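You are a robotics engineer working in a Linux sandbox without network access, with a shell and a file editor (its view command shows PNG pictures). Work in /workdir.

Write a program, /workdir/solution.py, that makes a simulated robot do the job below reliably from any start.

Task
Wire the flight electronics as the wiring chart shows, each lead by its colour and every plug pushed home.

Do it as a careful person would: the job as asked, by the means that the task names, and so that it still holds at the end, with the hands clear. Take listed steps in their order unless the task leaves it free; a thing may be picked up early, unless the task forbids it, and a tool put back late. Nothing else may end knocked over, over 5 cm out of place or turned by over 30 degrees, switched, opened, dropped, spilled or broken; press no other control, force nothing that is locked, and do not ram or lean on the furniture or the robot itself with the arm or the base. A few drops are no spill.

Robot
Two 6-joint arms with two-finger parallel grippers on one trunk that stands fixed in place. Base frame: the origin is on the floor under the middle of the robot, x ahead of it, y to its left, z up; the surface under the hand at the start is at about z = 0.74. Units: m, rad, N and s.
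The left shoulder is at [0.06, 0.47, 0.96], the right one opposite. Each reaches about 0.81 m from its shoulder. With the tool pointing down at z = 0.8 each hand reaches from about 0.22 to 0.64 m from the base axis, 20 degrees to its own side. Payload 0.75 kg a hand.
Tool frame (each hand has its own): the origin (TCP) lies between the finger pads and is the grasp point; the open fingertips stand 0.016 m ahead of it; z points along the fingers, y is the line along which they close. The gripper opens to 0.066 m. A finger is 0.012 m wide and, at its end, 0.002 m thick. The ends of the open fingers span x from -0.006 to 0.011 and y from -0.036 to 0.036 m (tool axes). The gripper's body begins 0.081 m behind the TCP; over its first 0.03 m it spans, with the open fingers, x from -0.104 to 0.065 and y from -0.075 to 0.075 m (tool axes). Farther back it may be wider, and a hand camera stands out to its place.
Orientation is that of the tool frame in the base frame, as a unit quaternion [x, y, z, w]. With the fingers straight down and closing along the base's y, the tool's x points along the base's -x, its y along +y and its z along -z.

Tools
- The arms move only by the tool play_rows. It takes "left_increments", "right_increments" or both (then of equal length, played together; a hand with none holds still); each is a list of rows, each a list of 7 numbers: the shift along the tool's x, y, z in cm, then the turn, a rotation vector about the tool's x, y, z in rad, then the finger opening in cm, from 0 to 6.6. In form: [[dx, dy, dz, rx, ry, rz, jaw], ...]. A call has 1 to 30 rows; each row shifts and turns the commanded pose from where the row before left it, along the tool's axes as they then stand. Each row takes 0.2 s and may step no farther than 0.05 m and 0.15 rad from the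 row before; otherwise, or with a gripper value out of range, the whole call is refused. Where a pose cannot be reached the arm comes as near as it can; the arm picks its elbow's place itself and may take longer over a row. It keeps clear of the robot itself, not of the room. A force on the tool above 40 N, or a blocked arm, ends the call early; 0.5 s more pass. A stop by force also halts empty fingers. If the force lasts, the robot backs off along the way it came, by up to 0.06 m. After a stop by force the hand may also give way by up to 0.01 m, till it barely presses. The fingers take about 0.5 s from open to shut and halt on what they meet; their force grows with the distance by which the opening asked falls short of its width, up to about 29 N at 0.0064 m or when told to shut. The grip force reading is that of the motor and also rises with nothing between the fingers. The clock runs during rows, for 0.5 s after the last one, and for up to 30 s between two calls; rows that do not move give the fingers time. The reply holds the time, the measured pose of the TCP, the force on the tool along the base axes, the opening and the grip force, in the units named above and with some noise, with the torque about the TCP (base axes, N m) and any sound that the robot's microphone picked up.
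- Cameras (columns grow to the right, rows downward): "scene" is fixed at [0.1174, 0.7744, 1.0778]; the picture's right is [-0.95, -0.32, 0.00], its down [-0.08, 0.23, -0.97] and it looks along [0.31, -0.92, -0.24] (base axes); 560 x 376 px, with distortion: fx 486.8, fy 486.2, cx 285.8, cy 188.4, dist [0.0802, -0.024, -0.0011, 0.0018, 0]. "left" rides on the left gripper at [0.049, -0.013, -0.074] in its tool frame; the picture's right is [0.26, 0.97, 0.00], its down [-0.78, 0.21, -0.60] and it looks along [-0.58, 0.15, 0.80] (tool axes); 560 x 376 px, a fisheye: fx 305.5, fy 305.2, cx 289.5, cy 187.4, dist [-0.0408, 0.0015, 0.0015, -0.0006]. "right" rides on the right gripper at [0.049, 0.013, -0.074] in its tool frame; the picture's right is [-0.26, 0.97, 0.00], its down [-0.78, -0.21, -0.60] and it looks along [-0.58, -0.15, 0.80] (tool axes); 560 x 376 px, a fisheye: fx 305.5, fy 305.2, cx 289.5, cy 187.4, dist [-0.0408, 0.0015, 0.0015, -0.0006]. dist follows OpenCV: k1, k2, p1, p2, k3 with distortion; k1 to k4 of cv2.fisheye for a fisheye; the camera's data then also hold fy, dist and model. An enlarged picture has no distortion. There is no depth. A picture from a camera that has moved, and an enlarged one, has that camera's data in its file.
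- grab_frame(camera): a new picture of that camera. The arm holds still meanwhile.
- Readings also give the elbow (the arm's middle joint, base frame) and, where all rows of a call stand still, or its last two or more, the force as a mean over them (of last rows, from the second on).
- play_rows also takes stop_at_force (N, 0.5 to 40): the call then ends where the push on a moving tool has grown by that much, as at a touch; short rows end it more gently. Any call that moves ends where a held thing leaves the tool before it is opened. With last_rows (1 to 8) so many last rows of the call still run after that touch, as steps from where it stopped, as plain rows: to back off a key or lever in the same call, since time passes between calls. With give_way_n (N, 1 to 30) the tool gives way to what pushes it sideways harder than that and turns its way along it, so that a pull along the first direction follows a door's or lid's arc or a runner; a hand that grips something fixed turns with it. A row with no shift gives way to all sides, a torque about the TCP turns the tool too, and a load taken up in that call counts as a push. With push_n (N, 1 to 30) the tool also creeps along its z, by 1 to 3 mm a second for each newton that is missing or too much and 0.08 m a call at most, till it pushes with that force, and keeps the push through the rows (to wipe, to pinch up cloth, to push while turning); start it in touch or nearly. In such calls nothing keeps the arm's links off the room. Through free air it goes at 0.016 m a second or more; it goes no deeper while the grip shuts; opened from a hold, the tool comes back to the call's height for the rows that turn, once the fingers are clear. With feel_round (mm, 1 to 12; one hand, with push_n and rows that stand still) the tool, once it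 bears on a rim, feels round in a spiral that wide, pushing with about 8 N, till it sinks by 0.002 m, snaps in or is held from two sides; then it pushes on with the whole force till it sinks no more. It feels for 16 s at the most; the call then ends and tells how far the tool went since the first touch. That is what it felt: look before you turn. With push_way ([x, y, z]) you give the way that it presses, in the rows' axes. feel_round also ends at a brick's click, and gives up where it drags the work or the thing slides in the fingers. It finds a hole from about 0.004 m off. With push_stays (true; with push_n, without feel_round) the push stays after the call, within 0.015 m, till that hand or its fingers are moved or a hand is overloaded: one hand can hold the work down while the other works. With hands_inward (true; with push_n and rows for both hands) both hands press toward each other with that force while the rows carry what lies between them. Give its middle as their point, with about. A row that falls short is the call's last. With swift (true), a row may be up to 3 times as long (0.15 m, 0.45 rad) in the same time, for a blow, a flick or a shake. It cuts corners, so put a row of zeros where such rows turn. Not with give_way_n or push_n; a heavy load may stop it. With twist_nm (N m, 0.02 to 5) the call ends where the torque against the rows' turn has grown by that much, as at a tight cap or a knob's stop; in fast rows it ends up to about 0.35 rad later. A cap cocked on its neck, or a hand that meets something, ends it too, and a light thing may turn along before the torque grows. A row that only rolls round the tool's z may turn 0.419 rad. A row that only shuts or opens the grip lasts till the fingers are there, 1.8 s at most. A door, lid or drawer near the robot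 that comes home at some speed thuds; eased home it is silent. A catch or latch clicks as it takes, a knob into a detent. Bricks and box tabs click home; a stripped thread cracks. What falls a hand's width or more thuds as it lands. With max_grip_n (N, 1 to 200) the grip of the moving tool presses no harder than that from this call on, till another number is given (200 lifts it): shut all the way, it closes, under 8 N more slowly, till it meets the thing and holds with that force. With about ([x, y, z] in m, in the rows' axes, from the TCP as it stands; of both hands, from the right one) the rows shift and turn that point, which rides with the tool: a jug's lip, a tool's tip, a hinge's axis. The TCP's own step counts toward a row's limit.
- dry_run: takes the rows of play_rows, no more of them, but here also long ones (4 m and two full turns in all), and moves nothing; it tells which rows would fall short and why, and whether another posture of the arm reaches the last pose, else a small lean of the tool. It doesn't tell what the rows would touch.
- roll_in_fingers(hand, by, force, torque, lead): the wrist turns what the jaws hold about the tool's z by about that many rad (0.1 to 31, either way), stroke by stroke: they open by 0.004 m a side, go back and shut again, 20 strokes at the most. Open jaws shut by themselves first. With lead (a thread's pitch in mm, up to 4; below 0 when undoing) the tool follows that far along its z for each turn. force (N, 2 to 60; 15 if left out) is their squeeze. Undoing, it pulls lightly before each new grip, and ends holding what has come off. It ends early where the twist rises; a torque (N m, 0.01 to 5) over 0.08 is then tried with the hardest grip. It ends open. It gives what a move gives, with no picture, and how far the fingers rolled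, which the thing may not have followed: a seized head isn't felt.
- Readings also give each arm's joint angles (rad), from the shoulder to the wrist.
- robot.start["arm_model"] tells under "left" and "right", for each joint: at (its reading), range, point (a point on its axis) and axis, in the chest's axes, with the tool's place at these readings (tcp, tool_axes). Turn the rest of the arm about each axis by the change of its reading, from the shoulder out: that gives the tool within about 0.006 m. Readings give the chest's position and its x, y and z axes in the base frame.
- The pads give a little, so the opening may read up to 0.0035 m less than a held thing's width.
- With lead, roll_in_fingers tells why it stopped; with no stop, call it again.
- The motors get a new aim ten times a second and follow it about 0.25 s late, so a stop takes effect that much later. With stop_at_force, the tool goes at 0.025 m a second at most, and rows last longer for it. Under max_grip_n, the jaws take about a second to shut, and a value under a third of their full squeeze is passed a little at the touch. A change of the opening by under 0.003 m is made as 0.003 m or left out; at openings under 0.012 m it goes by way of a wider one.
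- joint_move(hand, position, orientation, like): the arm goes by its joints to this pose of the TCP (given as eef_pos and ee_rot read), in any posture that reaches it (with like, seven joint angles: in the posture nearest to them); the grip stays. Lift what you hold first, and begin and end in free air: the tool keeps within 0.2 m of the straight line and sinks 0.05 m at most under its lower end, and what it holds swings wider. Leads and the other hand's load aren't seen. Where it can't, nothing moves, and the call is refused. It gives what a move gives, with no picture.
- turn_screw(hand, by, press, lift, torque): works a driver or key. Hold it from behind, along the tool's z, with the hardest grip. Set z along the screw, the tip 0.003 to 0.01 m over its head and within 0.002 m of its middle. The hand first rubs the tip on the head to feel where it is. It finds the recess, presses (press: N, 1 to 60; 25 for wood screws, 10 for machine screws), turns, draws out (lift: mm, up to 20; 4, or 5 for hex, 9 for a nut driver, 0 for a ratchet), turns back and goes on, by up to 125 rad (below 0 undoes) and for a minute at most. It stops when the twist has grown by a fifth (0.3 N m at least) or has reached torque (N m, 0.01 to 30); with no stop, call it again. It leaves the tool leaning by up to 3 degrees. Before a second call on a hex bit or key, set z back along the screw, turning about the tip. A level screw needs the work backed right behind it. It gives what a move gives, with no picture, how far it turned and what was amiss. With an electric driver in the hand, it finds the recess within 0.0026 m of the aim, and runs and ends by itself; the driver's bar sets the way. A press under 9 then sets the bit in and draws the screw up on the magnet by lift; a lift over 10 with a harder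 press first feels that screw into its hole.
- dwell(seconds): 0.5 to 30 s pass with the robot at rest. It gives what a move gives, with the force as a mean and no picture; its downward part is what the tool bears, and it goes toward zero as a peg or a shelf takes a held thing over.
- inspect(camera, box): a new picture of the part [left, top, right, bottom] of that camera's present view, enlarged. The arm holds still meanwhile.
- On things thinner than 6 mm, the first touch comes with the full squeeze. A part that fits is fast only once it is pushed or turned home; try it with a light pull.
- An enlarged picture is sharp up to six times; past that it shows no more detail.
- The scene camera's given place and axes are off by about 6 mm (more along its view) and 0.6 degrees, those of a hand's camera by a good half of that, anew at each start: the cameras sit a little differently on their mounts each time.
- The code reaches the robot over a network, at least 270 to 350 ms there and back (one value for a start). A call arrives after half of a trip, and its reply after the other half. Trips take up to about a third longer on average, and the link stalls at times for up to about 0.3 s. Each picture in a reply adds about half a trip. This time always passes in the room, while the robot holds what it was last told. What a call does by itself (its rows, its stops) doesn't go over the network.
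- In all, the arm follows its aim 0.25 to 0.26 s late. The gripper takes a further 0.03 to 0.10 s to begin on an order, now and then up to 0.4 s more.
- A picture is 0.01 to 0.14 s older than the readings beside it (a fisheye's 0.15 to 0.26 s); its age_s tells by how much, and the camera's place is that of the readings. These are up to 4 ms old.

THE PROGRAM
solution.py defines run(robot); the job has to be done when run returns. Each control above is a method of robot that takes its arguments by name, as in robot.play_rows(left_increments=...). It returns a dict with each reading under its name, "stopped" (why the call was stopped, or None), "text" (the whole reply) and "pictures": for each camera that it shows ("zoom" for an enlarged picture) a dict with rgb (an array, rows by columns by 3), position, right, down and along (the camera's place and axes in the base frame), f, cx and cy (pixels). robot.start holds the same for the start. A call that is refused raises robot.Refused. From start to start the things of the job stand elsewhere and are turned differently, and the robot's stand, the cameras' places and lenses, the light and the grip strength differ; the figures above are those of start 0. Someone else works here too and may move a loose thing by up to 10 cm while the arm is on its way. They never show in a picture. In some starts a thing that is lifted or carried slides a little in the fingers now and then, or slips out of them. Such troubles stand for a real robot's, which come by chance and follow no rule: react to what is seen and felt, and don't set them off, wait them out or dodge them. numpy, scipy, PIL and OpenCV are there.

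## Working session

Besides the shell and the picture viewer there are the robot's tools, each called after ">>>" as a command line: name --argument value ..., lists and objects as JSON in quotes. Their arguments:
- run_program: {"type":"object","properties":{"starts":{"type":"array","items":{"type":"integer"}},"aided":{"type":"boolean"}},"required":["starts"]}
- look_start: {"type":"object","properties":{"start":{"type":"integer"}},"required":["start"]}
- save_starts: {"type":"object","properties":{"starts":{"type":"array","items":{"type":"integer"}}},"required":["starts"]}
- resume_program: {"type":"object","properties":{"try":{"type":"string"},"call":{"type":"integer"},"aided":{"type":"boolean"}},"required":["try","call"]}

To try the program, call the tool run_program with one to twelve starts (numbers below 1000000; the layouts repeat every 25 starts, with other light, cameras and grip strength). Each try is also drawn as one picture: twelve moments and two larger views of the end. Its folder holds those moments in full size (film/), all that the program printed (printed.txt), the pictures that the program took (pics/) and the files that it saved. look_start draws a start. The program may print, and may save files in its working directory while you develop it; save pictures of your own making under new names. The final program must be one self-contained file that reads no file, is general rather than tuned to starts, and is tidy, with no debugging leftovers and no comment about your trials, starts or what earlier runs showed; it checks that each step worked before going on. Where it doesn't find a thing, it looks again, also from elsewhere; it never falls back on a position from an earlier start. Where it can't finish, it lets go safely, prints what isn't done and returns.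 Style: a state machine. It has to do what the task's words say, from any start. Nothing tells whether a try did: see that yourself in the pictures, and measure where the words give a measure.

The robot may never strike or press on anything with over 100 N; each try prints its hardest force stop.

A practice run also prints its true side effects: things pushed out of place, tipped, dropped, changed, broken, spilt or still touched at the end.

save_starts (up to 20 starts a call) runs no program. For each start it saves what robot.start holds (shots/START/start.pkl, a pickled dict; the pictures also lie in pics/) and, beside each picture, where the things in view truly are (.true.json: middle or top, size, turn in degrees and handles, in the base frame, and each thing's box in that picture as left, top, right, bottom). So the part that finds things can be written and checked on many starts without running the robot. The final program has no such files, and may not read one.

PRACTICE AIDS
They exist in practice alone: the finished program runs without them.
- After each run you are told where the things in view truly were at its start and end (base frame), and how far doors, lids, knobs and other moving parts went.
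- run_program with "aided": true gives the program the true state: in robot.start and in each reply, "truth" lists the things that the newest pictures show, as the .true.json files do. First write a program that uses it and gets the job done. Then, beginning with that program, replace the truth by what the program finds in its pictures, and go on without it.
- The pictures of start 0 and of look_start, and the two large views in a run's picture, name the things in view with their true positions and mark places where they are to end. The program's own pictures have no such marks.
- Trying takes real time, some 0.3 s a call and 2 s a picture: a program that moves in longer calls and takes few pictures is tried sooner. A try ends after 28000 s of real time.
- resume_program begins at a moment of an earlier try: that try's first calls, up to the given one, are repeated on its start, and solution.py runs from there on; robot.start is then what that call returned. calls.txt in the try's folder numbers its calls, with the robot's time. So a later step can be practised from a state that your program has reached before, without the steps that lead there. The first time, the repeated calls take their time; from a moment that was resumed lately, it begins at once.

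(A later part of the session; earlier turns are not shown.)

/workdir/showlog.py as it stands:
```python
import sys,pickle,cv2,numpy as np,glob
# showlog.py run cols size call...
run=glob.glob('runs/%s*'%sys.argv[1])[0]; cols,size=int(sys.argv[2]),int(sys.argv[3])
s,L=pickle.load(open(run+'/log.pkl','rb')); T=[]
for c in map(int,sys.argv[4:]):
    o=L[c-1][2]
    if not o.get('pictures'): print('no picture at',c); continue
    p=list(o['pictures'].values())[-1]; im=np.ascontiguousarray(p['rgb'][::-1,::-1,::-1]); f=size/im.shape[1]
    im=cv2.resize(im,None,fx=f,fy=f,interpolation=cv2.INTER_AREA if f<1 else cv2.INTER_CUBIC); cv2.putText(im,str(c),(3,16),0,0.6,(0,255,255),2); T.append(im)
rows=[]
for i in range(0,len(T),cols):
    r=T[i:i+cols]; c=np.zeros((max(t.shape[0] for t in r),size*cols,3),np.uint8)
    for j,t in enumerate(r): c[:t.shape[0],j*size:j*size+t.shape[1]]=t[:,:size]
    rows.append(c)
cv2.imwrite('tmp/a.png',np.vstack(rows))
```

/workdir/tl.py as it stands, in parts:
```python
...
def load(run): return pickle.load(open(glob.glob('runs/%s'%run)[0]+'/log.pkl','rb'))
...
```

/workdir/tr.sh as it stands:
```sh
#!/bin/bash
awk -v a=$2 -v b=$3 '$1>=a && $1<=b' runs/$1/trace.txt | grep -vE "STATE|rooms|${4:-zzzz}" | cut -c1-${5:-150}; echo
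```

View /workdir/tmp/a.png

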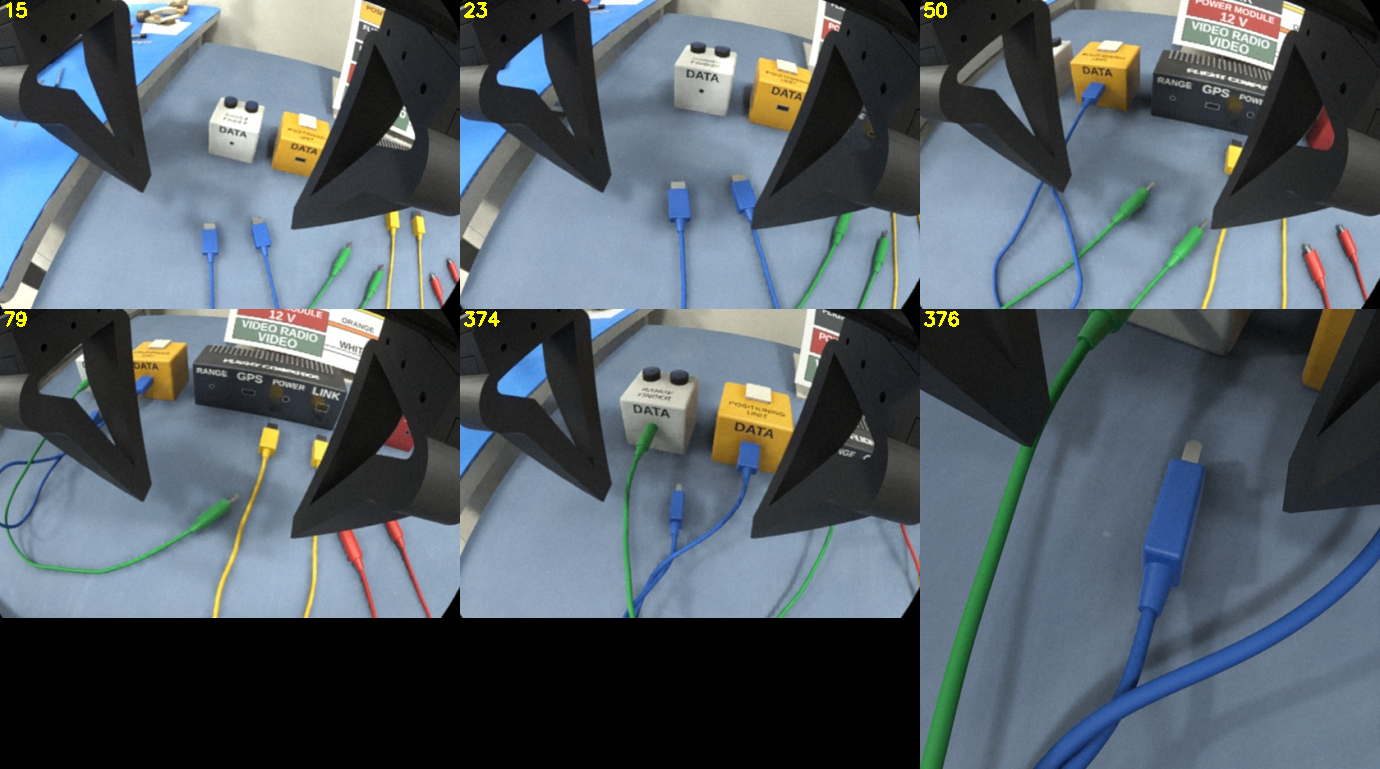

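```bash
cd /workdir && cat src/h_order.py; grep -E " (order|=====) " runs/023_start10/trace.txt | head -30 | cut -c1-200
```

```text
# ---------------------------------------------------------------------------------------------
# Leads, and the order of work: a lead that is in should not run over a plug that is still loose.
# ---------------------------------------------------------------------------------------------

# The wiring chart: each lead's two sockets, the left one first.
WIRING = {"green": ("RANGE FINDER DATA", "FLIGHT COMPUTER RANGE"),
          "blue": ("POSITIONING UNIT DATA", "FLIGHT COMPUTER GPS"),
          "red": ("FLIGHT COMPUTER POWER", "POWER MODULE 5 V"),
          "yellow": ("FLIGHT COMPUTER LINK", "VIDEO RADIO LINK"),
          "orange": ("POWER MODULE 12 V", "VIDEO RADIO POWER"),
          "white": ("VIDEO RADIO VIDEO", "SURVEY CAMERA VIDEO")}

CORD_LENGTH = 0.38
EASY_REACH = 0.58  # so far from its shoulder a hand can take a plug that lies askew
TRIES_PER_LEAD = 14
SHIFTS_PER_LEAD = 3
SHIFT_COST = 0.5  # of laying a plug aside beforehand, against the crowding that this saves


def is_in_sight(picture, plug):
    corners = apply(plug, np.array([[x, y, 0] for x in (0.004, -0.02, -0.044) for y in (-0.008, 0.008)]))
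    pixels = picture.project(apply(inverse(picture.camera), corners))
    return picture.shows_freely(pixels[None]).all() and np.linalg.norm(corners[0] - picture.camera[:3, 3]) < 0.36


def distance(plug, other):
    return np.linalg.norm((middle_of(plug) - middle_of(other))[:2])


class Lead:
    """A lead: which of its sockets are filled, where its loose plugs lie, and where its loop first lay.

    A `stage` names, for each loose plug, the port that it will have gone into by then, or None.
    """

    def __init__(self, colour):
        self.colour, self.shape = colour, Shape(colour)
        self.ports = [PORTS[name] for name in WIRING[colour]]
        self.filled, self.loose = [], []
        self.loop = (self.ports[0].place + self.ports[1].place) / 2 - 0.25 * EX
        self.last_place = self.loop + 0.15 * EX
        self.tries = self.shifts = 0

    def has_lost_plug(self):
        return len(self.filled) + len(self.loose) < 2 and self.tries < TRIES_PER_LEAD

    def record(self, picture):
        """Brings the loose plugs up to date with a picture."""
        wanted = 2 - len(self.filled)
        found = spot_plugs(picture, self.shape, [-0.14, picture.camera[1, 3]], 0.2) if wanted else []
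        sure = [plug for score, plug in found if score > 0.8]
        unseen = [plug for plug in self.loose if not is_in_sight(picture, plug)]
        known = [middle_of(plug) for plug in self.loose] + [self.last_place]
        likely = [plug for score, plug in found if score <= 0.8 and is_in_sight(picture, plug)
                  and (score > 0.6 or np.linalg.norm((known - middle_of(plug))[:, :2], axis=1).min() < 0.03)]
        kept = []
        for plugs, apart in ((sure, 0.012), (unseen, 0.03), (likely, 0.025)):
            kept += [plug for plug in plugs if all(distance(plug, other) > apart for other in kept)]
        gone = [plug for plug in self.loose if all(distance(plug, other) > 0.03 for other in kept)]
        if gone or kept and not self.loose:
            self.last_place = middle_of((gone + kept)[0])
        self.loose = sorted(kept[:wanted], key=lambda plug: -middle_of(plug)[1])
        if self.loose and not self.filled and not self.shifts:
            self.loop = np.mean([apply(plug, -0.2 * EX) for plug in self.loose], axis=0)

    def nearest(self, plug):
        """The number of the loose plug that lies about where this one is, or None."""
        near = [k for k, other in enumerate(self.loose) if distance(plug, other) < 0.04]
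        return min(near, key=lambda k: distance(plug, self.loose[k]), default=None)

    def stages(self):
        """Every stage that the lead can go through, the present one first."""
        ports = [None] + [port for port in self.ports if port not in self.filled and self.tries < TRIES_PER_LEAD]
        return [stage for stage in itertools.product(ports, repeat=len(self.loose))
                if all(stage.count(port) < 2 for port in ports[1:])]

    def obstacles(self, stage, without=None):
        """Likely courses of the lead at a stage, as points (x, y, room needed beside it, harm in touching it).

        The end with the plug numbered `without` is left out.
        """
        ends = [at_socket(port) for port in self.filled]
        ends += [plug if port is None else at_socket(port) for plug, port in zip(self.loose, stage)]
        ends += [pose(self.loop + 0.2 * EX)] * (2 - len(ends))
        if without is not None:
            ends.append(ends.pop(len(self.filled) + without))
        share = np.linspace(0, 1, 41)[:, None]
        weights = np.hstack([(1 - share) ** 3, 3 * share * (1 - share) ** 2, 3 * share ** 2 * (1 - share), share ** 3])
        boots = [apply(end, self.shape.back * EX)[:2] for end in ends]
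        bodies = [np.c_[apply(end, np.outer(np.linspace(0, self.shape.back, 5), EX))[:, :2],
                        np.tile((0.034, 6) if end[2, 3] > 0.025 else (0.026, 1.5), (5, 1))] for end in ends]
        courses = []
        for pull in (0.2, 0.7, 1.2):
            ways = [unit((pull - 1) * end[:2, 0] + pull * unit(self.loop[:2] - boot)) for end, boot in zip(ends, boots)]
            for reach in np.arange(0.02, 0.3, 0.02):
                cord = weights @ [boots[0], boots[0] + reach * ways[0], boots[1] + reach * ways[1], boots[1]]
                along = np.r_[0, np.cumsum(np.linalg.norm(np.diff(cord, axis=0), axis=1))]
                if along[-1] > CORD_LENGTH:
                    break
            aloft = np.max([(end[2, 3] > 0.025) * ramp(-far, -0.07, 0.08)
                            for end, far in zip(ends, (along, along[-1] - along))], axis=0)
            course = np.vstack([bodies[0], np.c_[cord, 0.017 + 0.007 * aloft, 1 + aloft], bodies[1]])
            courses.append(course if without is None else course[:26])
        return np.array(courses)


def crowding(plugs, obstacles):
    """For each of these lying plugs, how likely the fingers are to meet a lead there, weighed by the harm."""
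    grips = np.array([apply(plug, np.outer([-0.008, -0.018, -0.028, -0.036], EX))[:, :2] for plug in plugs])
    gaps = np.linalg.norm(grips[:, None, None] - obstacles[None, :, :, None, :2], axis=-1).min(axis=-1)
    return (obstacles[..., 3] * ramp(obstacles[..., 2] - gaps, 0, 0.012)).max(axis=2).mean(axis=1)


def crowding_at(stages, lead, number, plugs):
    """The crowding that one of a lead's loose plugs would meet at each of these poses, with the leads at these stages."""
    return sum(crowding(plugs, other.obstacles(stage, number if other is lead else None))
               for other, stage in stages.items())


def best_order(leads, near):
    """The least costly order, as (lead, number of the plug, port, the leads' stages before that move).

    Among orders that are about as good, it begins close to the place `near`.
    """
    stages = [lead.stages() for lead in leads]
    obstacles = [[lead.obstacles(stage) for stage in own] for lead, own in zip(leads, stages)]
    moves, value = [], np.zeros([len(own) for own in stages])
    for axis, lead in enumerate(leads):
        for number, plug in enumerate(lead.loose):
            own = [lead.obstacles(stage, number) for stage in stages[axis]]
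            tables = [[crowding([plug], course)[0] for course in (own if other is lead else courses)]
                      for other, courses in zip(leads, obstacles)]
            risk = sum(np.ix_(*tables))
            cap = risk.flat[0] + SHIFT_COST if lead.shifts < SHIFTS_PER_LEAD else np.inf
            cost = np.moveaxis(np.minimum(risk, cap) + 0.05 * risk, axis, 0)
            for (first, before), (second, after) in itertools.permutations(enumerate(stages[axis]), 2):
                if before[number] is None and after[number] and before == after[:number] + (None,) + after[number + 1:]:
                    way = abs(after[number].place[1] - plug[1, 3])
                    is_crossed = len(before) == 2 and after[number] is not lead.ports[number]
                    moves.append((axis, number, first, second, cost[first] + 2 * way ** 2 + 0.05 * is_crossed))
                    np.moveaxis(value, axis, 0)[first] = np.inf
    for _ in range(sum(len(lead.loose) for lead in leads)):
        for axis, _, first, second, cost in moves:
            view = np.moveaxis(value, axis, 0)
            view[first] = np.minimum(view[first], view[second] + cost)

    state, order = [0] * len(leads), []

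    def total(move):
        axis, number, _, second, cost = move
        rest = tuple(state[:axis] + state[axis + 1:])
        detour = abs(leads[axis].loose[number][1, 3] - near[1])
        return cost[rest] + np.moveaxis(value, axis, 0)[second][rest] + 0.15 * detour

    while options := [move for move in moves if move[2] == state[move[0]]]:
        axis, number, _, second, _ = min(options, key=total)
        port = stages[axis][second][number]
        order.append((leads[axis], number, port, {lead: own[k] for lead, own, k in zip(leads, stages, state)}))
        state[axis], near = second, port.place
    return order


def plug_in_the_way(order):
    """The move, if any, whose plug had better be laid aside before the first move crowds it."""
    for move in order[1:]:
        lead, number, _, stages = move
        now, next_up, then = (crowding_at(at, lead, number, [lead.loose[number]])[0]
                              for at in (order[0][3], order[1][3], stages))
        if lead.shifts < SHIFTS_PER_LEAD and then > now + SHIFT_COST and next_up > now + 0.15:
            return move
    return None


def free_spots(picture, lead, number, port, shoulder, now, then, toll):
    """Poses on the mat at which a loose plug would be free both now and then, as (cost, pose), best first.

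    They should be within easy reach from this shoulder. Each metre of the way there costs `toll`.
    """
    plug, shape = lead.loose[number], lead.shape
    spots = [pose([x, y, shape.height / 2]) for x in np.arange(-0.035, -0.2, -0.015)
             for y in np.clip(plug[1, 3] + np.arange(-0.15, 0.151, 0.006), MAT_ENDS[0] + 0.11, MAT_ENDS[1] - 0.06)]
    ends = [at_socket(other) for other in lead.filled] + [end for k, end in enumerate(lead.loose) if k != number]
    spots = [spot for spot in spots if all(distance(spot, end) < 0.7 * CORD_LENGTH for end in ends)]
    if not spots:
        return []
    places = np.array([spot[:3, 3] for spot in spots])
    costs = crowding_at(now, lead, number, spots) + crowding_at(then, lead, number, spots)
    costs += toll * np.linalg.norm(places - plug[:3, 3], axis=1)
    costs += np.abs(places[:, 1] - port.place[1]) + np.abs(places[:, 0] + 0.09)
    costs += 20 * np.maximum(np.linalg.norm((places - shoulder)[:, :2], axis=1) - EASY_REACH, 0)
    if picture is not None:
        patch = np.array([[x, y, -shape.height / 2] for x in np.arange(-0.034, 0, 0.003)
                          for y in np.arange(-0.018, 0.0181, 0.002)])
        costs += 10 * (clutter(picture, lead.colour, places[:, None] + patch)[0] > 0.55).mean(axis=1)
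    return [(costs[k], spots[k]) for k in np.argsort(costs)]


21 order b0>0:0.0 g0>0:0.0 g1>1:0.0 r1>1:0.0 w1>1:0.0 o0>0:0.1 w0>0:0.0 o1>1:0.6 y1>1:0.0 y0>0:0.0 r0>0:1.0 b1>1:0.0
21 ===== blue POSITIONING UNIT DATA 
48 order g0>0:0.0 g1>1:0.0 r1>1:0.0 w1>1:0.0 o0>0:0.1 w0>0:0.0 o1>1:0.6 y1>1:0.0 y0>0:0.0 r0>0:1.0 b0>1:0.1
48 ===== green RANGE FINDER DATA 
77 order g0>1:0.0 r1>1:0.0 w1>1:0.0 o0>0:0.1 w0>0:0.0 o1>1:0.6 y1>1:0.0 y0>0:0.0 r0>0:1.0 b0>1:0.1
77 ===== green FLIGHT COMPUTER RANGE 
108 order r1>1:0.0 w1>1:0.0 o0>0:0.1 w0>0:0.0 o1>1:0.6 y1>1:0.0 y0>0:0.0 r0>0:1.0 b0>1:0.1
108 ===== red POWER MODULE 5 V 
139 order w1>1:0.0 o0>0:0.0 w0>0:0.0 o1>1:0.6 y1>1:0.0 y0>0:0.0 r0>0:1.0 b0>1:0.1
139 ===== orange VIDEO RADIO POWER (aside)
149 order o1>1:0.0 w1>1:0.0 o0>0:0.0 w0>0:0.8 y1>1:0.0 y0>0:0.0 r0>0:1.0 b0>1:0.1
149 ===== white VIDEO RADIO VIDEO (aside)
160 order o1>1:0.0 w1>1:0.0 o0>0:0.2 w0>0:0.0 y1>1:0.0 y0>0:0.0 r0>0:1.1 b0>1:0.1
160 ===== orange VIDEO RADIO POWER 
188 order w1>1:0.0 o0>0:0.0 w0>0:0.0 y1>1:0.0 y0>0:0.0 r0>0:1.1 b0>1:0.1
188 ===== white SURVEY CAMERA VIDEO 
216 order o0>0:0.0 w0>0:0.0 y1>1:0.0 y0>0:0.0 r0>0:1.1 b0>1:0.1
216 ===== orange POWER MODULE 12 V 
218 order w0>0:0.0 o0>0:1.4 y1>1:0.0 y0>0:0.0 r0>0:1.1 b0>1:0.1
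218 ===== white VIDEO RADIO VIDEO 
244 order o0>0:1.3 y1>1:0.0 y0>0:0.0 r0>0:1.1 b0>1:0.1
244 ===== orange POWER MODULE 12 V 
273 order y1>1:0.0 y0>0:0.0 r0>0:1.1 b0>1:0.1
273 ===== red FLIGHT COMPUTER POWER (aside)
284 order y1>1:0.0 y0>0:0.0 r0>0:0.0 b0>1:0.1
284 ===== yellow VIDEO RADIO LINK 
316 order y0>0:0.0 r0>0:0.0 b0>1:0.1
316 ===== yellow FLIGHT COMPUTER LINK 
345 order r0>0:0.0 b0>1:3.7
345 ===== red FLIGHT COMPUTER POWER 
```

```bash
cd /workdir && python3 sm.py 023_start9; python3 sm.py 023_start11; grep "lying" runs/023_start10/trace.txt | awk '$1>79 && $1<380' | sed -E "s/.*^([0-9]+)//" | grep -oE "^[0-9]+|'blue': \[[^]]*\]" | tr '\n' ' ' | cut -c1-1500
```

```text
##### runs/023_start9

16 red PM 5 V: |G19 r15/18 s19.4 w10.8 p P17:4.3 <snap> P19:8.6 gap(-1.2,9.8)
45 yellow FC LINK: |G47 r20/18 s16.9 w15.8 p P19:7.5 <snap> P21:11.3 gap(-0.1,9.9)
74 red FC POWER: |G76 r30/18 s19.4 w10.8 p P19:4.5 <snap> P21:8.3 gap(-0.3,9.6) sea2
109 orange PM 12 V: |G111 r15/18 s2.9 w10.6 p P17:4.4 <snap> P19:7.8 gap(-1.1,9.5)
138 orange VR POWER (aside): |G140 r15/18 s19.4R w10.8
149 white SC VIDEO: |G151 r15/18 s15.8 w17.8 p P13:4.8 <snap> P15:8.2 gap(-0.5,9.6)
175 white VR VIDEO: |G177 r15/18 s15.8 w17.8 p P13:3.8 <snap> P15:7.2 gap(0.2,9.5)
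201 orange VR POWER: |G203 r15/18 s19.4 w10.6 p P17:4.2 <snap> P19:7.8 gap(-0.4,9.8)
229 yellow VR LINK: |G231 r20/18 s16.9 w16.1 p P17:1.3- p P23:9.4 <snap> P25:11.7 gap(0.0,9.9)
273 green FC RANGE: |G276 l25/18 s19.9 w9.9 p P19:9.7 <F40> gap(4.6,9.8)
303 green FC RANGE (retake): gap(4.4,10.0) w9.7 P11:9.3 <snap> P13:11.9 gap(0.2,9.7) sea1
320 blue FC GPS: |G322 l30/18 s16.9 w16.1 p- p P17:5.2 <snap> P19:8.9 gap(-0.3,9.4)
356 green RF DATA: |G358 l15/18 s19.9 w9.9 p P15:8.1 <snap> P17:12.0 gap(-0.4,9.6)
383 blue PU DATA: |G385 l15/18 s16.9 <F40> MISHAP(are from after the stop); the commanded pose is now the measured one /) recover
394 blue PU DATA: |G396 l15/18 s16.9 <F40> MISHAP(are from after the stop); the commanded pose is now the measured one /) recover
407 blue PU DATA: |G409 l15/18 s16.9 <F40> MISHAP(are from after the stop); the commanded pose is now the measured one /) recover
418 blue PU DATA: |G420 l15/18 s16.9 <F40> MISHAP(are from after the stop); the commanded pose is now the measured one /) recover
429 blue PU DATA: |G431 l15/18 s16.9 w16.1 p P17:3.8 <snap> P19:7.7 gap(-0.4,9.5) rev12 finish
##### runs/023_start11

16 blue FC GPS (aside): |G19 l15/18 s16.9R w15.9
28 blue PU DATA: |G30 l15/18 s16.9 w15.9 p P17:2.5 <snap> P19:5.8 gap(0.4,9.4)
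56 green RF DATA: |G58 l15/18 s19.9 w9.6 p P15:7.4 <snap> P17:11.0 gap(-0.4,9.0)
83 green FC RANGE: |G85 l30/18 s19.9 w9.6 p P23:7.3 <F40> gap(4.5,9.8)
114 green FC RANGE (retake): gap(5.1,8.7) w9.6 P19:10.1 <snap> P21:12.7 gap(-0.7,9.6)
133 red FC POWER (aside): |G136 r15/18 s19.4R w10.4 sea1
147 white SC VIDEO (aside): |G149 r15/18 s15.8R w17.8
158 white VR VIDEO: |G160 r15/18 s15.8 w17.8 p P17:6.2 <snap> P19:8.2 gap(-0.4,9.4)
186 orange VR POWER: |G188 r15/18 s19.4 w10.7 p P25:6.6 gap(4.8,9.5)
217 orange VR POWER (retake): gap(4.5,9.6) w10.7 P21:4.3 <snap> P23:8.4 gap(0.4,9.9)
237 orange PM 12 V (aside): |G239 r15/15 s19.4R w10.4
248 white SC VIDEO: |G250 r15/18 s15.8 w18.1 p P17:4.0 <snap> P19:7.6 gap(-0.1,9.7)
279 red PM 5 V: |G281 r15/18 s19.4 w10.4 p P17:4.7 <snap> P19:8.4 gap(0.3,8.2)
308 yellow VR LINK: |G310 r20/18 s16.9 w15.9 p P25:9.9 <snap> P27:11.8 gap(0.2,9.9)
342 orange PM 12 V: |G344 r15/34 s9.5R w10.4
354 orange PM 12 V: |G356 r15/15 s-0.1 |G358 r15/50 s3.0R nc
363 orange PM 12 V: |G365 r15/15 s0.4 |G367 r15/50 s3.0R w2.2
379 orange PM 12 V: |G381 r15/18 s-1.6R |G383 r15/15 s-3.1R w10.7
392 orange PM 12 V: |G394 r15/18 s3.4 w10.7 p P17:7.0 <snap> P19:9.1 gap(-0.6,8.9)
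420 yellow FC LINK: |G422 r20/18 s16.9 w15.9 p P21:7.7 <snap> P23:11.1 gap(0.3,10.0)
450 red FC POWER: |G452 r15/9 s-0.1R w10.7
462 red FC POWER: <blk,pop> MISHAP(nd): the arm was blocked; the commanded pose is now the measured one /) recover rev1 gap(FCL -0.0,0.0) gap(-0.0,0.0) rev3 gap(VRP 0.9,9.3) rev1 gap(VRL 1.0,9.5) rev1 gap(VRV 1.5,9.5) rev3 gap(PUD 0.9,9.8) rev1 sea4
495 blue FC GPS: |G498 l40/18 s16.9 w15.9 p P19:4.1 <snap> P21:7.1 gap(0.7,9.9)
525 red FC POWER: |G528 r30/18 s19.4 w10.7 p P15:4.1 <snap> P17:6.8 gap(1.2,9.7)
553 yellow FC LINK: |G555 r20/18 s16.9 w15.9 p P19:7.4 <snap> P21:11.0 gap(0.4,10.0) rev10 gap(VRL 0.9,9.7) rev1 gap(VRV 1.5,9.2) rev1 finish
'blue': [(-101, 175, 20)] 'blue': [(-101, 175, 20)] 'blue': [(-101, 175, 20)] 'blue': [(-101, 175, 20)] 'blue': [(-101, 175, 20)] 'blue': [(-101, 175, 20)] 'blue': [(-101, 175, 20)] 'blue': [(-101, 175, 20)] 'blue': [(-101, 175, 20)] 'blue': [(-101, 175, 20)] 'blue': [(-101, 175, 20)] 'blue': [(-70, 196, -150)] 'blue': [(-70, 196, -150)] 'blue': [(-59, 197, 10)] 
```

```bash
cd /workdir && ls runs/023_start11 runs/023_start11/film | head -40; cat runs/023_start11/printed.txt | tail -20 | cut -c1-400; ./tr.sh 023_start9 380 396 "order|lying" 420
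```

```text
runs/023_start11:
calls.txt
film
film.png
log.pkl
pics
printed.txt
solution.py
trace.txt

runs/023_start11/film:
00_0s.png
01_38s.png
02_79s.png
03_119s.png
04_175s.png
05_247s.png
06_345s.png
07_482s.png
08_664s.png
09_778s.png
10_915s.png
11_1060s.png
383 fix l 12.5 [-10.1 -0.0 -5.8 -3.3 1.4 6.2] 0.90 1.00
383 gap RANGE FINDER DATA [-0.4 9.6] [0.4 0.1 0.1 0.0 -0.4 -0.1]
383 ===== blue POSITIONING UNIT DATA 
385 fix l 23.9 [-7.7 -0.8 -5.7 -3.4 2.3 5.8] 1.11 0.73
385 found [-118.0 267.6 1.2 -0.3 -0.2 43.3]  0.99
385 grasp left pitch 15 station 18 opening 31.3 aside 0.0 spare 16.9 
387 fix l 22.6 [-7.6 -0.9 -5.6 -3.5 1.8 5.6] 0.00 0.00
387 hover [-135.0 274.2 0.7 1.9 2.4 44.8]  0.94
389 close [-130.9 274.7 0.4 3.3 5.1 45.7] 0.97
390 descended [-4.3 1.7 1.7 0.6 0.4 -1.2]
392   TEXT t=636 stopped in row 1 (left hand): the force on the tool passed its limit at 40 N (the readings are from after the stop); the commanded pose is now the measured one stopped in row 1 (left hand): the force on the tool passed its limit at 40 N (the readings are from after the stop); the commanded pose is now the measured one
392 MISHAP [self.aim] * 2) /     ~~~~~~~~~^^^^^^^^^^^^^^^^ /   File "solution.py", line 784, in play /     raise Halted(reply["stopped"]) / <run_path>.Halted: stopped in row 1 (left hand): the force on the tool passed its limit at 40 N (the readings are from after the stop); the commanded pose is now the measured one / 
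394 ===== blue POSITIONING UNIT DATA 
396 fix l 32.4 [-7.3 -1.7 -4.5 -3.2 2.6 5.6] 1.32 0.73
396 found [-120.7 272.8 2.0 -0.0 -0.1 50.6]  1.00
396 grasp left pitch 15 station 18 opening 31.3 aside 0.0 spare 16.9 
```

```bash
cd /workdir && ./tr.sh 023_start11 448 470 "order" 330; ./tr.sh 023_start11 583 611 "order|lying|fix" 200; cat src/e_arm.py
```

```text
450 fix r 12.4 [0.3 -2.5 -7.9 2.9 -1.7 5.0] 0.83 0.99
450 gap FLIGHT COMPUTER LINK [0.3 10.0] [-0.3 -0.3 0.3 0.1 1.8 0.6]
450 ===== red FLIGHT COMPUTER POWER 
452 fix r 23.6 [-0.9 -1.0 -8.8 2.2 -0.2 5.0] 2.40 0.59
452 lying {'blue': [(-110, 125, -10)], 'red': [(-96, -112, -10)]}
452 found [-81.0 -115.3 1.1 0.1 -0.1 -11.2]  1.00
452 spot [-155.0 -37.3] 0.73
452 grasp right pitch 15 station 9 opening 21.2 aside -2.5 spare -0.1 relay
454 fix r 18.5 [-0.5 -1.2 -8.5 2.2 -0.6 5.1] 0.00 0.00
454 hover [-80.5 -112.2 4.1 0.5 -1.7 -9.9]  0.97
456 close [-83.2 -111.9 5.0 -0.0 -1.5 -9.7] 0.95
457 descended [0.2 1.0 1.5 0.3 -0.4 -0.2]
459 gripped [0.8 0.7 -0.2 0.4 -0.6 -0.5] width 10.7
462 ===== red FLIGHT COMPUTER POWER 
463   TEXT t=794 stopped in row 6 (right hand): the arm was blocked; the commanded pose is now the measured one heard: pop / stopped in row 6 (right hand): the arm was blocked; the commanded pose is now the measured one
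463 MISHAP "solution.py", line 805, in follow /     self.play(aims[first:first + 30]) /     ~~~~~~~~~^^^^^^^^^^^^^^^^^^^^^^^^ /   File "solution.py", line 784, in play /     raise Halted(reply["stopped"]) / <run_path>.Halted: stopped in row 6 (right hand): the arm was blocked; the commanded pose is now the measured one / 
465 fix r 20.1 [-0.2 -2.4 -8.0 2.8 -1.3 4.9] 0.90 1.00
465 gap FLIGHT COMPUTER LINK [-0.0 0.0] [0.0 0.0 0.0 0.0 0.0 0.0]
467 fix r 9.1 [0.1 -2.6 -7.9 2.7 -1.4 5.0] 0.91 1.00
467 gap FLIGHT COMPUTER LINK [-0.0 0.0] [0.0 0.0 0.0 0.0 0.0 0.0]
469 fix r 14.5 [0.3 -0.7 -7.3 2.5 -1.4 5.5] 1.30 0.93
469 gap POWER MODULE 5 V [-0.5 8.1] [0.5 -0.1 0.0 -0.0 0.3 0.6]

583 gap FLIGHT COMPUTER LINK [0.4 10.0] [-0.4 -0.2 0.1 0.4 -0.3 0.2]
585 gap FLIGHT COMPUTER LINK [0.5 10.0] [-0.5 -0.2 0.1 0.0 0.6 -0.0]
587 gap FLIGHT COMPUTER POWER [0.3 9.6] [-0.3 -0.1 0.5 0.3 1.2 1.7]
590 gap FLIGHT COMPUTER GPS [0.4 10.0] [-0.4 0.3 -0.3 -0.2 0.8 -0.3]
592 gap FLIGHT COMPUTER RANGE [-0.1 9.7] [0.1 0.0 0.1 0.1 1.2 0.0]
594 gap POSITIONING UNIT DATA [0.8 9.8] [-0.8 0.6 0.3 0.1 -1.3 0.5]
596 gap RANGE FINDER DATA [-0.3 9.3] [0.3 0.1 0.0 -0.2 -1.4 -0.2]
599 gap POWER MODULE 5 V [0.2 8.0] [-0.2 0.0 0.5 1.6 0.9 0.4]
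601 gap POWER MODULE 12 V [-0.4 9.6] [0.4 -0.0 0.0 -0.4 2.1 0.9]
603 gap VIDEO RADIO POWER [0.5 9.1] [-0.5 0.1 0.7 0.5 0.2 0.5]
605 gap VIDEO RADIO LINK [0.9 9.7] [-0.9 0.4 -0.2 0.2 0.7 -4.1]
607 gap VIDEO RADIO VIDEO [1.5 9.2] [-1.5 0.5 0.2 -0.9 -3.8 -2.5]
609 gap SURVEY CAMERA VIDEO [0.4 9.8] [-0.4 0.2 0.2 -0.2 -3.8 -3.0]

# ---------------------------------------------------------------------------------------------
# The arms.
# ---------------------------------------------------------------------------------------------

JOINTS = [0, 1, 3, 4, 5, 6]
STIFFNESS = np.array([65, 250, 280, 70, 140, 12])  # N m per rad
PLAY = np.array([3, 28, 17, 5, 5, 5]) * 0.001      # rad of command that friction swallows on a reversal
SAG = np.array([0, 7, 0, 5, -3, -3]) * 0.001       # reading less command, in the middle of that play
SETTLING_ROWS = 3
OPEN = 0.066


def tool_axes(yaw, pitch):
    """Fingers down, leaning forward by the pitch, closing across the heading."""
    return turn(yaw * EZ) @ turn(-pitch * EY) @ np.diag([-1.0, 1.0, -1.0])


def line(first, last, stride, swing=0.1):
    """Poses at even steps from the first (left out) to the last."""
    step = step_between(first, last)
    count = int(max(1, np.ceil(np.linalg.norm(step[:3]) / stride), np.ceil(np.linalg.norm(step[3:]) / swing)))
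    return [stepped(first, step * (k + 1) / count) for k in range(count)]


class Halted(Exception):
    """A move ended early: on force, at the end of the arm's reach or because the held plug left the fingers."""


class Arm:
    """One arm. Its joints have play, so it keeps apart what it told and what it reads."""

    def __init__(self, robot, side):
        self.robot, self.side = robot, side
        start = robot.start
        model = start["arm_model"][side]
        chest = pose(start["chest position"], square(np.transpose(start["chest axes"])))
        self.zero = np.array(model["at"])[JOINTS]
        self.limits = np.array(model["range"])[JOINTS]
        self.pivots = apply(chest, np.array(model["point"])[JOINTS])
        self.axes = unit(np.array(model["axis"])[JOINTS] @ chest[:3, :3].T)
        self.zero_tool = chest @ pose(model["tcp"], square(np.transpose(model["tool_axes"])))
        self.sounds = []
        self.read(start)
        self.aim, self.aim_joints, self.sag = self.tool, self.joints, SAG.copy()
        self.jaw = OPEN

    def forward(self, joints):
        """The tool's pose at these joint angles, and its slopes."""
        frame, axes, pivots = np.eye(4), [], []
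        for angle, axis, pivot in zip(joints - self.zero, self.axes, self.pivots):
            axes.append(frame[:3, :3] @ axis)
            pivots.append(apply(frame, pivot))
            swing = turn(angle * axis)
            frame = frame @ pose(pivot - swing @ pivot, swing)
        tool = frame @ self.zero_tool
        return tool, np.vstack([np.cross(axes, tool[:3, 3] - pivots).T, np.transpose(axes)])

    def solve(self, target, joints):
        """The joint angles near these that come closest to a pose, and the distance left."""
        weights = np.array([1, 1, 1, 0.2, 0.2, 0.2])
        for _ in range(40):
            tool, slopes = self.forward(joints)
            miss = step_between(tool, target) * weights
            if np.linalg.norm(miss) < 2e-6:
                break
            slopes = slopes * weights[:, None]
            change = np.linalg.solve(slopes.T @ slopes + 1e-6 * np.eye(6), slopes.T @ miss)
            joints = np.clip(joints + change * min(1, 0.3 / np.abs(change).max()), *self.limits.T)
        return joints, np.linalg.norm(miss)

    def read(self, reply):
        side = self.side
        self.tool = pose(reply[side + "_eef_pos"], Rotation.from_quat(reply[side + "_ee_rot"]).as_matrix())
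        self.joints = self.solve(self.tool, np.array(reply[side + "_joint angles"])[JOINTS])[0]
        self.force = np.array(reply[side + "_contact_force"], float)
        self.width = reply[side + "_gripper_width"]
        self.sounds += [sound for sound in ("snap", "click", "pop") if sound in str(reply.get("heard"))]

    def play(self, aims):
        """Sends the commanded pose through these poses."""
        rows = []
        for before, aim in zip([self.aim] + aims, aims):
            step = inverse(before) @ aim
            row = np.r_[100 * step[:3, 3], turn_of(step[:3, :3])]
            rows.append([*(row * (np.abs(row).max() > 1e-7)).tolist(), 100 * min(self.jaw, OPEN)])
        offsets = self.joints - self.aim_joints
        reply = self.robot.play_rows(**{self.side + "_increments": rows})
        self.read(reply)
        if reply["stopped"]:
            self.aim, self.aim_joints, self.sag = self.tool, self.joints, SAG.copy()
            raise Halted(reply["stopped"])
        if "out of reach" in reply["text"]:
            self.aim_joints = self.joints - offsets
            self.aim = self.forward(self.aim_joints)[0]
            raise Halted("out of reach")
        self.aim, self.aim_joints = aims[-1], self.solve(aims[-1], self.joints)[0]

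    def follow(self, path):
        """Moves the tool, as it is read, through these poses, taking up the joints' play."""
        joints, offsets, aims = self.joints, self.joints - self.aim_joints, []
        marks, sense = joints, np.zeros(6)
        for target in path:
            joints = self.solve(target, joints)[0]
            moved = np.abs(joints - marks) > 0.0006
            sense = np.where(moved, np.sign(joints - marks), sense)
            marks = np.where(moved, joints, marks)
            offsets = np.where(sense == 0, offsets, self.sag - sense * PLAY / 2)
            aim = self.forward(joints - offsets)[0]
            aims += line(aims[-1] if aims else self.aim, aim, 0.048, 0.14)
        before, aims = self.joints, aims + aims[-1:] * SETTLING_ROWS
        for first in range(0, len(aims), 30):
            self.play(aims[first:first + 30])
        offsets = self.joints - self.aim_joints
        shown = np.where((self.joints - before) * sense > 0.002, offsets + sense * PLAY / 2,
                         np.clip(self.sag, offsets - PLAY / 2, offsets + PLAY / 2))
        self.sag = self.sag + 0.6 * (shown - self.sag)

    def go(self, *targets, stride=0.03):
        path = []
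        for target in targets:
            path += line(path[-1] if path else self.tool, target, stride)
        self.follow(path)

    def grip(self, opening):
        self.jaw = opening
        self.play([self.aim] * 2)
```

```bash
cd /workdir && cat > rd.py <<'E'
# rd.py RUN side a b : readings per call
import sys,pickle,glob,numpy as np
np.set_printoptions(suppress=True,precision=1,linewidth=170)
s,L=pickle.load(open(glob.glob('runs/%s*'%sys.argv[1])[0]+'/log.pkl','rb')); sd=sys.argv[2]
for c in range(int(sys.argv[3]),int(sys.argv[4])+1):
    n,k,o=L[c-1][:3]
    if n=='play_rows' and sd+'_increments' in k:
        print(c,len(k[sd+'_increments']),np.array(o[sd+'_eef_pos'])*1000,np.array(o[sd+'_contact_force']),o[sd+'_gripper_width'],np.round(o[sd+'_joint angles'],2).tolist(),o.get('heard') or '',(o['stopped'] or '')[:60])
E
python3 rd.py 023_start9 left 384 440 | head -40; python3 rd.py 023_start11 right 451 465;  python3 showlog.py 023_start11 4 340 452 454 456 465; cp tmp/a.png tmp/b.png; python3 showlog.py 023_start9 4 340 385 387 389 396; python3 -c "
import cv2,numpy as np
cv2.imwrite('/workdir/tmp/a.png',np.vstack([cv2.imread('/workdir/tmp/b.png'),cv2.imread('/workdir/tmp/a.png')]))"
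```

```text
384 9 [381.3 230.6 861.4] [ 8.4 -6.  -4.1] 0.0658 [0.61, 0.27, 0.0, 1.91, 0.09, 0.87, 0.64]  
386 14 [423.2 230.7 813.3] [ 1.3 -0.6  4. ] 0.0497 [0.68, 0.44, 0.0, 1.86, -0.33, 0.74, 1.73]  
388 6 [412.5 242.7 775.5] [ 0.5 -2.5  3. ] 0.0319 [0.68, 0.5, 0.0, 1.92, -0.38, 0.63, 1.82]  
390 8 [415.7 248.  756.9] [-10.8   5.   14.8] 0.033 [0.66, 0.55, 0.0, 1.92, -0.39, 0.6, 1.83]  
391 4 [416.1 247.1 756.7] [-19.2  10.4  21.8] 0.0341 [0.66, 0.56, 0.0, 1.91, -0.39, 0.61, 1.82]  
392 2 [418.5 246.8 756.4] [ 6.9 -6.6 -1.9] 0.0161 [0.66, 0.56, 0.0, 1.89, -0.4, 0.62, 1.82]  stopped in row 1 (left hand): the force on the tool passed i
393 2 [417.7 246.3 756.8] [ 4.2 -2.6 -0.8] 0.0308 [0.67, 0.56, 0.0, 1.9, -0.4, 0.62, 1.82]  
394 7 [407.  237.6 811.3] [-0.1  1.5 -5.6] 0.031 [0.7, 0.42, 0.0, 1.9, -0.34, 0.76, 1.78]  
395 12 [377.  228.2 860.2] [-0.5 -0.5 -7.8] 0.066 [0.61, 0.28, 0.0, 1.91, 0.1, 0.88, 0.63]  
397 16 [421.5 234.3 811.1] [ 0.8 -1.4  3.9] 0.0499 [0.68, 0.45, 0.0, 1.84, -0.34, 0.77, 1.86]  
399 6 [406.4 246.1 774.3] [ 1.3 -1.5  3.5] 0.031 [0.69, 0.5, 0.0, 1.92, -0.38, 0.67, 1.95]  
401 6 [411.6 248.5 771.9] [-2.5  2.9  3.8] 0.031 [0.67, 0.52, 0.0, 1.9, -0.38, 0.68, 1.95]  
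403 8 [416.2 249.9 756.6] [-10.1   6.5  10.3] 0.0319 [0.66, 0.56, 0.0, 1.89, -0.39, 0.65, 1.95]  
404 4 [416.6 249.6 756.4] [-15.2   8.1  17.1] 0.0326 [0.66, 0.56, 0.0, 1.88, -0.39, 0.66, 1.95]  
405 2 [416.9 249.1 756.1] [ 0.5 -0.7  0.9] 0.0161 [0.67, 0.57, 0.0, 1.88, -0.4, 0.66, 1.95]  stopped in row 1 (left hand): the force on the tool passed i
406 2 [418.1 247.2 757.1] [ 4.8 -2.6 -0.2] 0.031 [0.67, 0.57, 0.0, 1.88, -0.39, 0.66, 1.94]  
407 7 [412.  237.4 810.7] [ 0.1  0.2 -7.4] 0.0317 [0.7, 0.44, 0.0, 1.86, -0.34, 0.79, 1.91]  
408 15 [375.6 231.6 860.4] [ 0.5 -0.6 -6.8] 0.0656 [0.61, 0.26, 0.0, 1.93, 0.09, 0.86, 0.63]  
410 16 [420.6 236.5 810.1] [ 2.1 -1.7  4.6] 0.0495 [0.69, 0.45, 0.0, 1.85, -0.35, 0.77, 1.87]  
412 6 [407.7 245.9 777.1] [ 1.3 -0.9  3.6] 0.0317 [0.69, 0.5, 0.0, 1.92, -0.39, 0.68, 1.99]  
414 8 [411.3 252.4 756.7] [-7.4  2.6 14.4] 0.0326 [0.67, 0.55, 0.0, 1.92, -0.41, 0.64, 2.0]  
415 4 [411.8 251.7 756.3] [-17.7   9.9  23.2] 0.0337 [0.67, 0.56, 0.0, 1.91, -0.42, 0.65, 1.99]  
416 2 [412.8 250.6 756.3] [ 5.3 -3.6  1. ] 0.022 [0.68, 0.56, 0.0, 1.9, -0.42, 0.65, 1.98]  stopped in row 1 (left hand): the force on the tool passed i
417 2 [413.8 249.6 756.7] [ 5.7 -4.8 -0.1] 0.0308 [0.68, 0.56, 0.0, 1.9, -0.42, 0.64, 1.98]  
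418 7 [405.9 239.6 809.5] [ 0.  1. -7.] 0.0312 [0.71, 0.43, 0.0, 1.89, -0.36, 0.78, 1.94]  
419 13 [373.2 234.4 858.8] [-0.1 -0.4 -7.2] 0.066 [0.61, 0.26, 0.0, 1.95, 0.09, 0.86, 0.63]  
421 16 [417.  239.3 810.2] [ 0.8 -0.7  3.3] 0.0499 [0.68, 0.45, 0.0, 1.86, -0.34, 0.78, 1.91]  
423 6 [401.5 250.5 775.5] [ 0.6 -0.3  4.7] 0.031 [0.69, 0.49, 0.0, 1.95, -0.39, 0.66, 2.01]  
425 8 [411.2 253.7 757. ] [-5.4  2.1 13.5] 0.0317 [0.66, 0.55, 0.0, 1.92, -0.41, 0.62, 2.01]  
426 4 [411.5 253.6 756.9] [-6.7  1.8 19.2] 0.0319 [0.66, 0.55, 0.0, 1.92, -0.41, 0.62, 2.01]  
427 2 [410.5 254.2 756.9] [ 2.3 -1.6 -1.1] 0.0253 [0.67, 0.55, 0.0, 1.93, -0.41, 0.63, 2.0]  stopped in row 1 (left hand): the force on the tool passed i
428 2 [411.2 253.4 757.2] [-0.7  0.7  1.8] 0.0328 [0.67, 0.55, 0.0, 1.92, -0.41, 0.63, 2.0]  
429 7 [403.9 243.3 809.2] [ 0.2  0.9 -7.6] 0.033 [0.7, 0.42, 0.0, 1.92, -0.36, 0.76, 1.97]  
430 13 [370.  236.3 859.5] [ 1.  -0.9 -5.9] 0.066 [0.61, 0.24, 0.0, 1.96, 0.09, 0.85, 0.62]  
432 16 [416.1 244.4 810.1] [ 1.7 -1.3  4.5] 0.0499 [0.68, 0.44, 0.0, 1.86, -0.35, 0.79, 1.95]  
434 6 [399.7 252.4 774.9] [-1.   0.2  3.7] 0.0308 [0.69, 0.49, 0.0, 1.95, -0.4, 0.67, 2.05]  
436 8 [408.6 257.9 756.9] [-3.3  1.  10.1] 0.031 [0.66, 0.54, 0.0, 1.94, -0.42, 0.63, 2.05]  
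437 4 [408.9 257.7 756.8] [-7.5  3.4 15.5] 0.0315 [0.66, 0.54, 0.0, 1.94, -0.42, 0.63, 2.05]  
438 2 [408.  258.4 755.9] [-8.6  4.1 18.8] 0.0161 [0.67, 0.54, 0.0, 1.94, -0.43, 0.63, 2.05]  
439 19 [489.6 136.8 789.7] [ 0.4 -0.8  2.6] 0.0161 [0.7, 0.7, 0.0, 1.47, -0.18, 0.69, 0.88]  
451 9 [ 412.8 -107.4  859.8] [10.3 11.9 -3.2] 0.0659 [0.84, 0.61, 0.0, 1.34, -0.11, 1.15, 0.78]  
453 9 [ 459.2 -124.4  819.7] [-7.3 -7.7  3.1] 0.05 [0.82, 0.7, 0.0, 1.36, -0.32, 1.0, 1.1]  
455 6 [ 469.3 -122.3  783.8] [-7.3 -7.1  2.8] 0.0207 [0.8, 0.78, 0.0, 1.34, -0.34, 0.92, 1.09]  
457 8 [ 470.8 -124.1  762.1] [-4.5 -4.2  4. ] 0.0207 [0.8, 0.82, 0.0, 1.34, -0.36, 0.87, 1.11]  
458 4 [ 471.  -123.9  760.8] [-4.9 -4.   4.5] 0.0207 [0.8, 0.82, 0.0, 1.34, -0.36, 0.87, 1.11]  
459 2 [ 471.4 -124.4  760.4] [-4.9 -4.9  2.9] 0.0107 [0.8, 0.83, 0.0, 1.34, -0.36, 0.87, 1.12]  
460 14 [424.9 -64.9 765.6] [ 2.7 -6.2  2.2] 0.0107 [0.93, 0.84, 0.0, 1.28, -0.33, 0.92, 1.09]  
461 2 [425.4 -64.4 765.1] [ 2.1 -6.8  3.2] 0.0207 [0.93, 0.85, 0.0, 1.28, -0.33, 0.92, 1.09]  
462 7 [421.1 -72.7 808.1] [16.   9.7 -7.1] 0.0215 [0.94, 0.75, 0.0, 1.31, -0.33, 1.0, 1.1]  
463 8 [404.8 -81.4 852.6] [ 4.  -0.6  3.8] 0.0655 [0.9, 0.68, 0.0, 1.26, -0.17, 1.19, 1.03] pop stopped in row 6 (right hand): the arm was blocked; the comm
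464 9 [500.9 -70.3 825.1] [-2.  -2.5  3.5] 0.0448 [0.84, 0.88, 0.0, 1.02, -0.36, 1.07, 0.89]  
```

View /workdir/tmp/a.png

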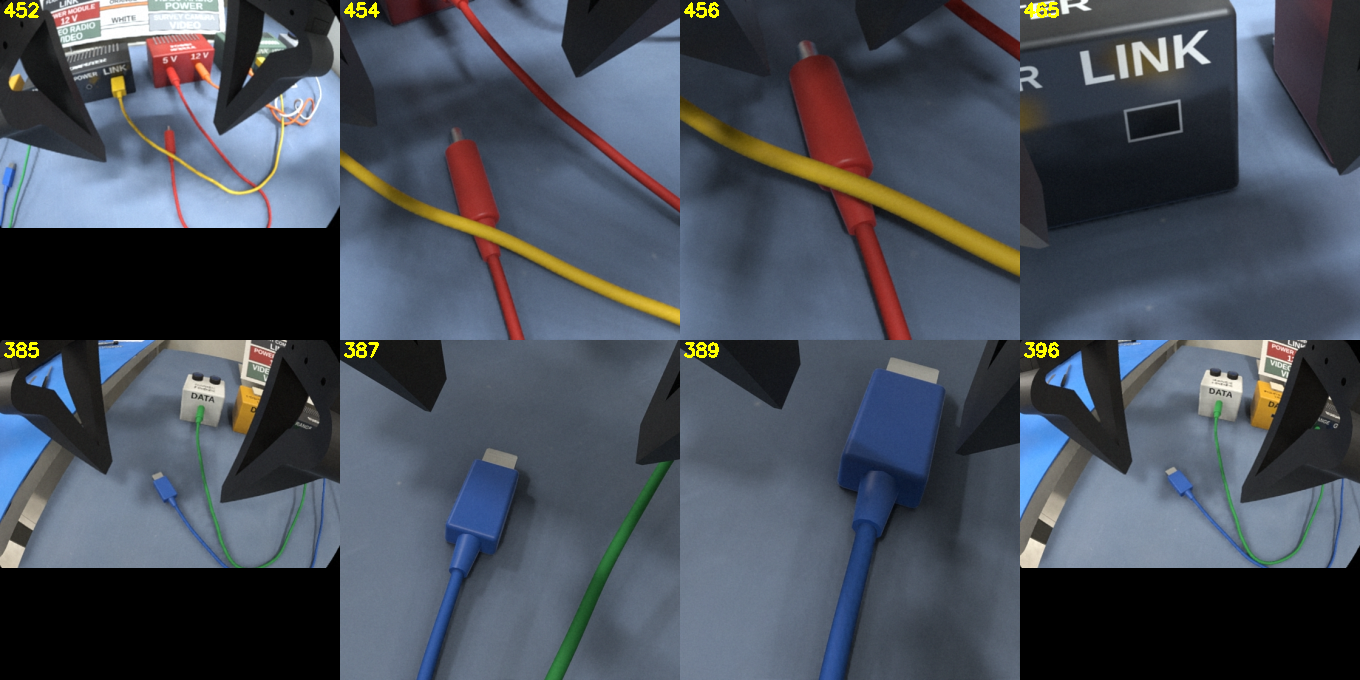

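```bash
cd /workdir && grep -n "gap VIDEO RADIO VIDEO" runs/023_start11/trace.txt; python3 showlog.py 023_start11 3 460 186 607 609; grep -h " gap " runs/02[23]*/trace.txt | python3 -c "
import sys,re,collections,numpy as np
D=collections.defaultdict(list)
for l in sys.stdin:
    name=' '.join(l.split('[')[0].split()[2:]); v=re.findall(r'\[([^\]]*)\]',l); g,m=map(float,v[0].split())
    if m>6 and g<3: D[name].append(g)
for k,v in D.items(): print(k,len(v),'%.2f %.2f'%(np.mean(v),np.std(v)),np.sort(v)[-4:])"
```

```text
287:186 gap VIDEO RADIO VIDEO [-0.4 9.4] [0.4 -0.2 0.2 -0.1 -1.9 -0.0]
775:477 gap VIDEO RADIO VIDEO [1.5 9.5] [-1.5 0.5 0.3 -1.1 -4.3 -2.6]
985:607 gap VIDEO RADIO VIDEO [1.5 9.2] [-1.5 0.5 0.2 -0.9 -3.8 -2.5]
FLIGHT COMPUTER RANGE 23 -0.11 0.39 [0.3 0.3 0.5 0.9]
FLIGHT COMPUTER LINK 25 0.39 0.48 [0.9 1.1 1.2 1.4]
FLIGHT COMPUTER POWER 26 0.31 0.79 [1.1 1.2 2.1 2.6]
POWER MODULE 5 V 25 -0.54 0.41 [-0.1 -0.   0.2  0.3]
POWER MODULE 12 V 25 -0.67 0.29 [-0.4 -0.4 -0.3 -0. ]
SURVEY CAMERA VIDEO 25 -0.30 0.31 [0.2 0.3 0.4 0.4]
VIDEO RADIO VIDEO 25 -0.05 0.55 [0.4 0.5 1.5 1.5]
VIDEO RADIO POWER 25 0.08 0.41 [0.6 0.6 0.9 1. ]
VIDEO RADIO LINK 25 0.42 0.58 [1.2 1.2 1.4 1.4]
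FLIGHT COMPUTER GPS 20 0.04 0.30 [0.3 0.4 0.5 0.7]
POSITIONING UNIT DATA 23 0.09 0.47 [0.6 0.8 0.8 0.9]
RANGE FINDER DATA 23 -0.36 0.40 [-0.1  0.   0.6  0.8]
```

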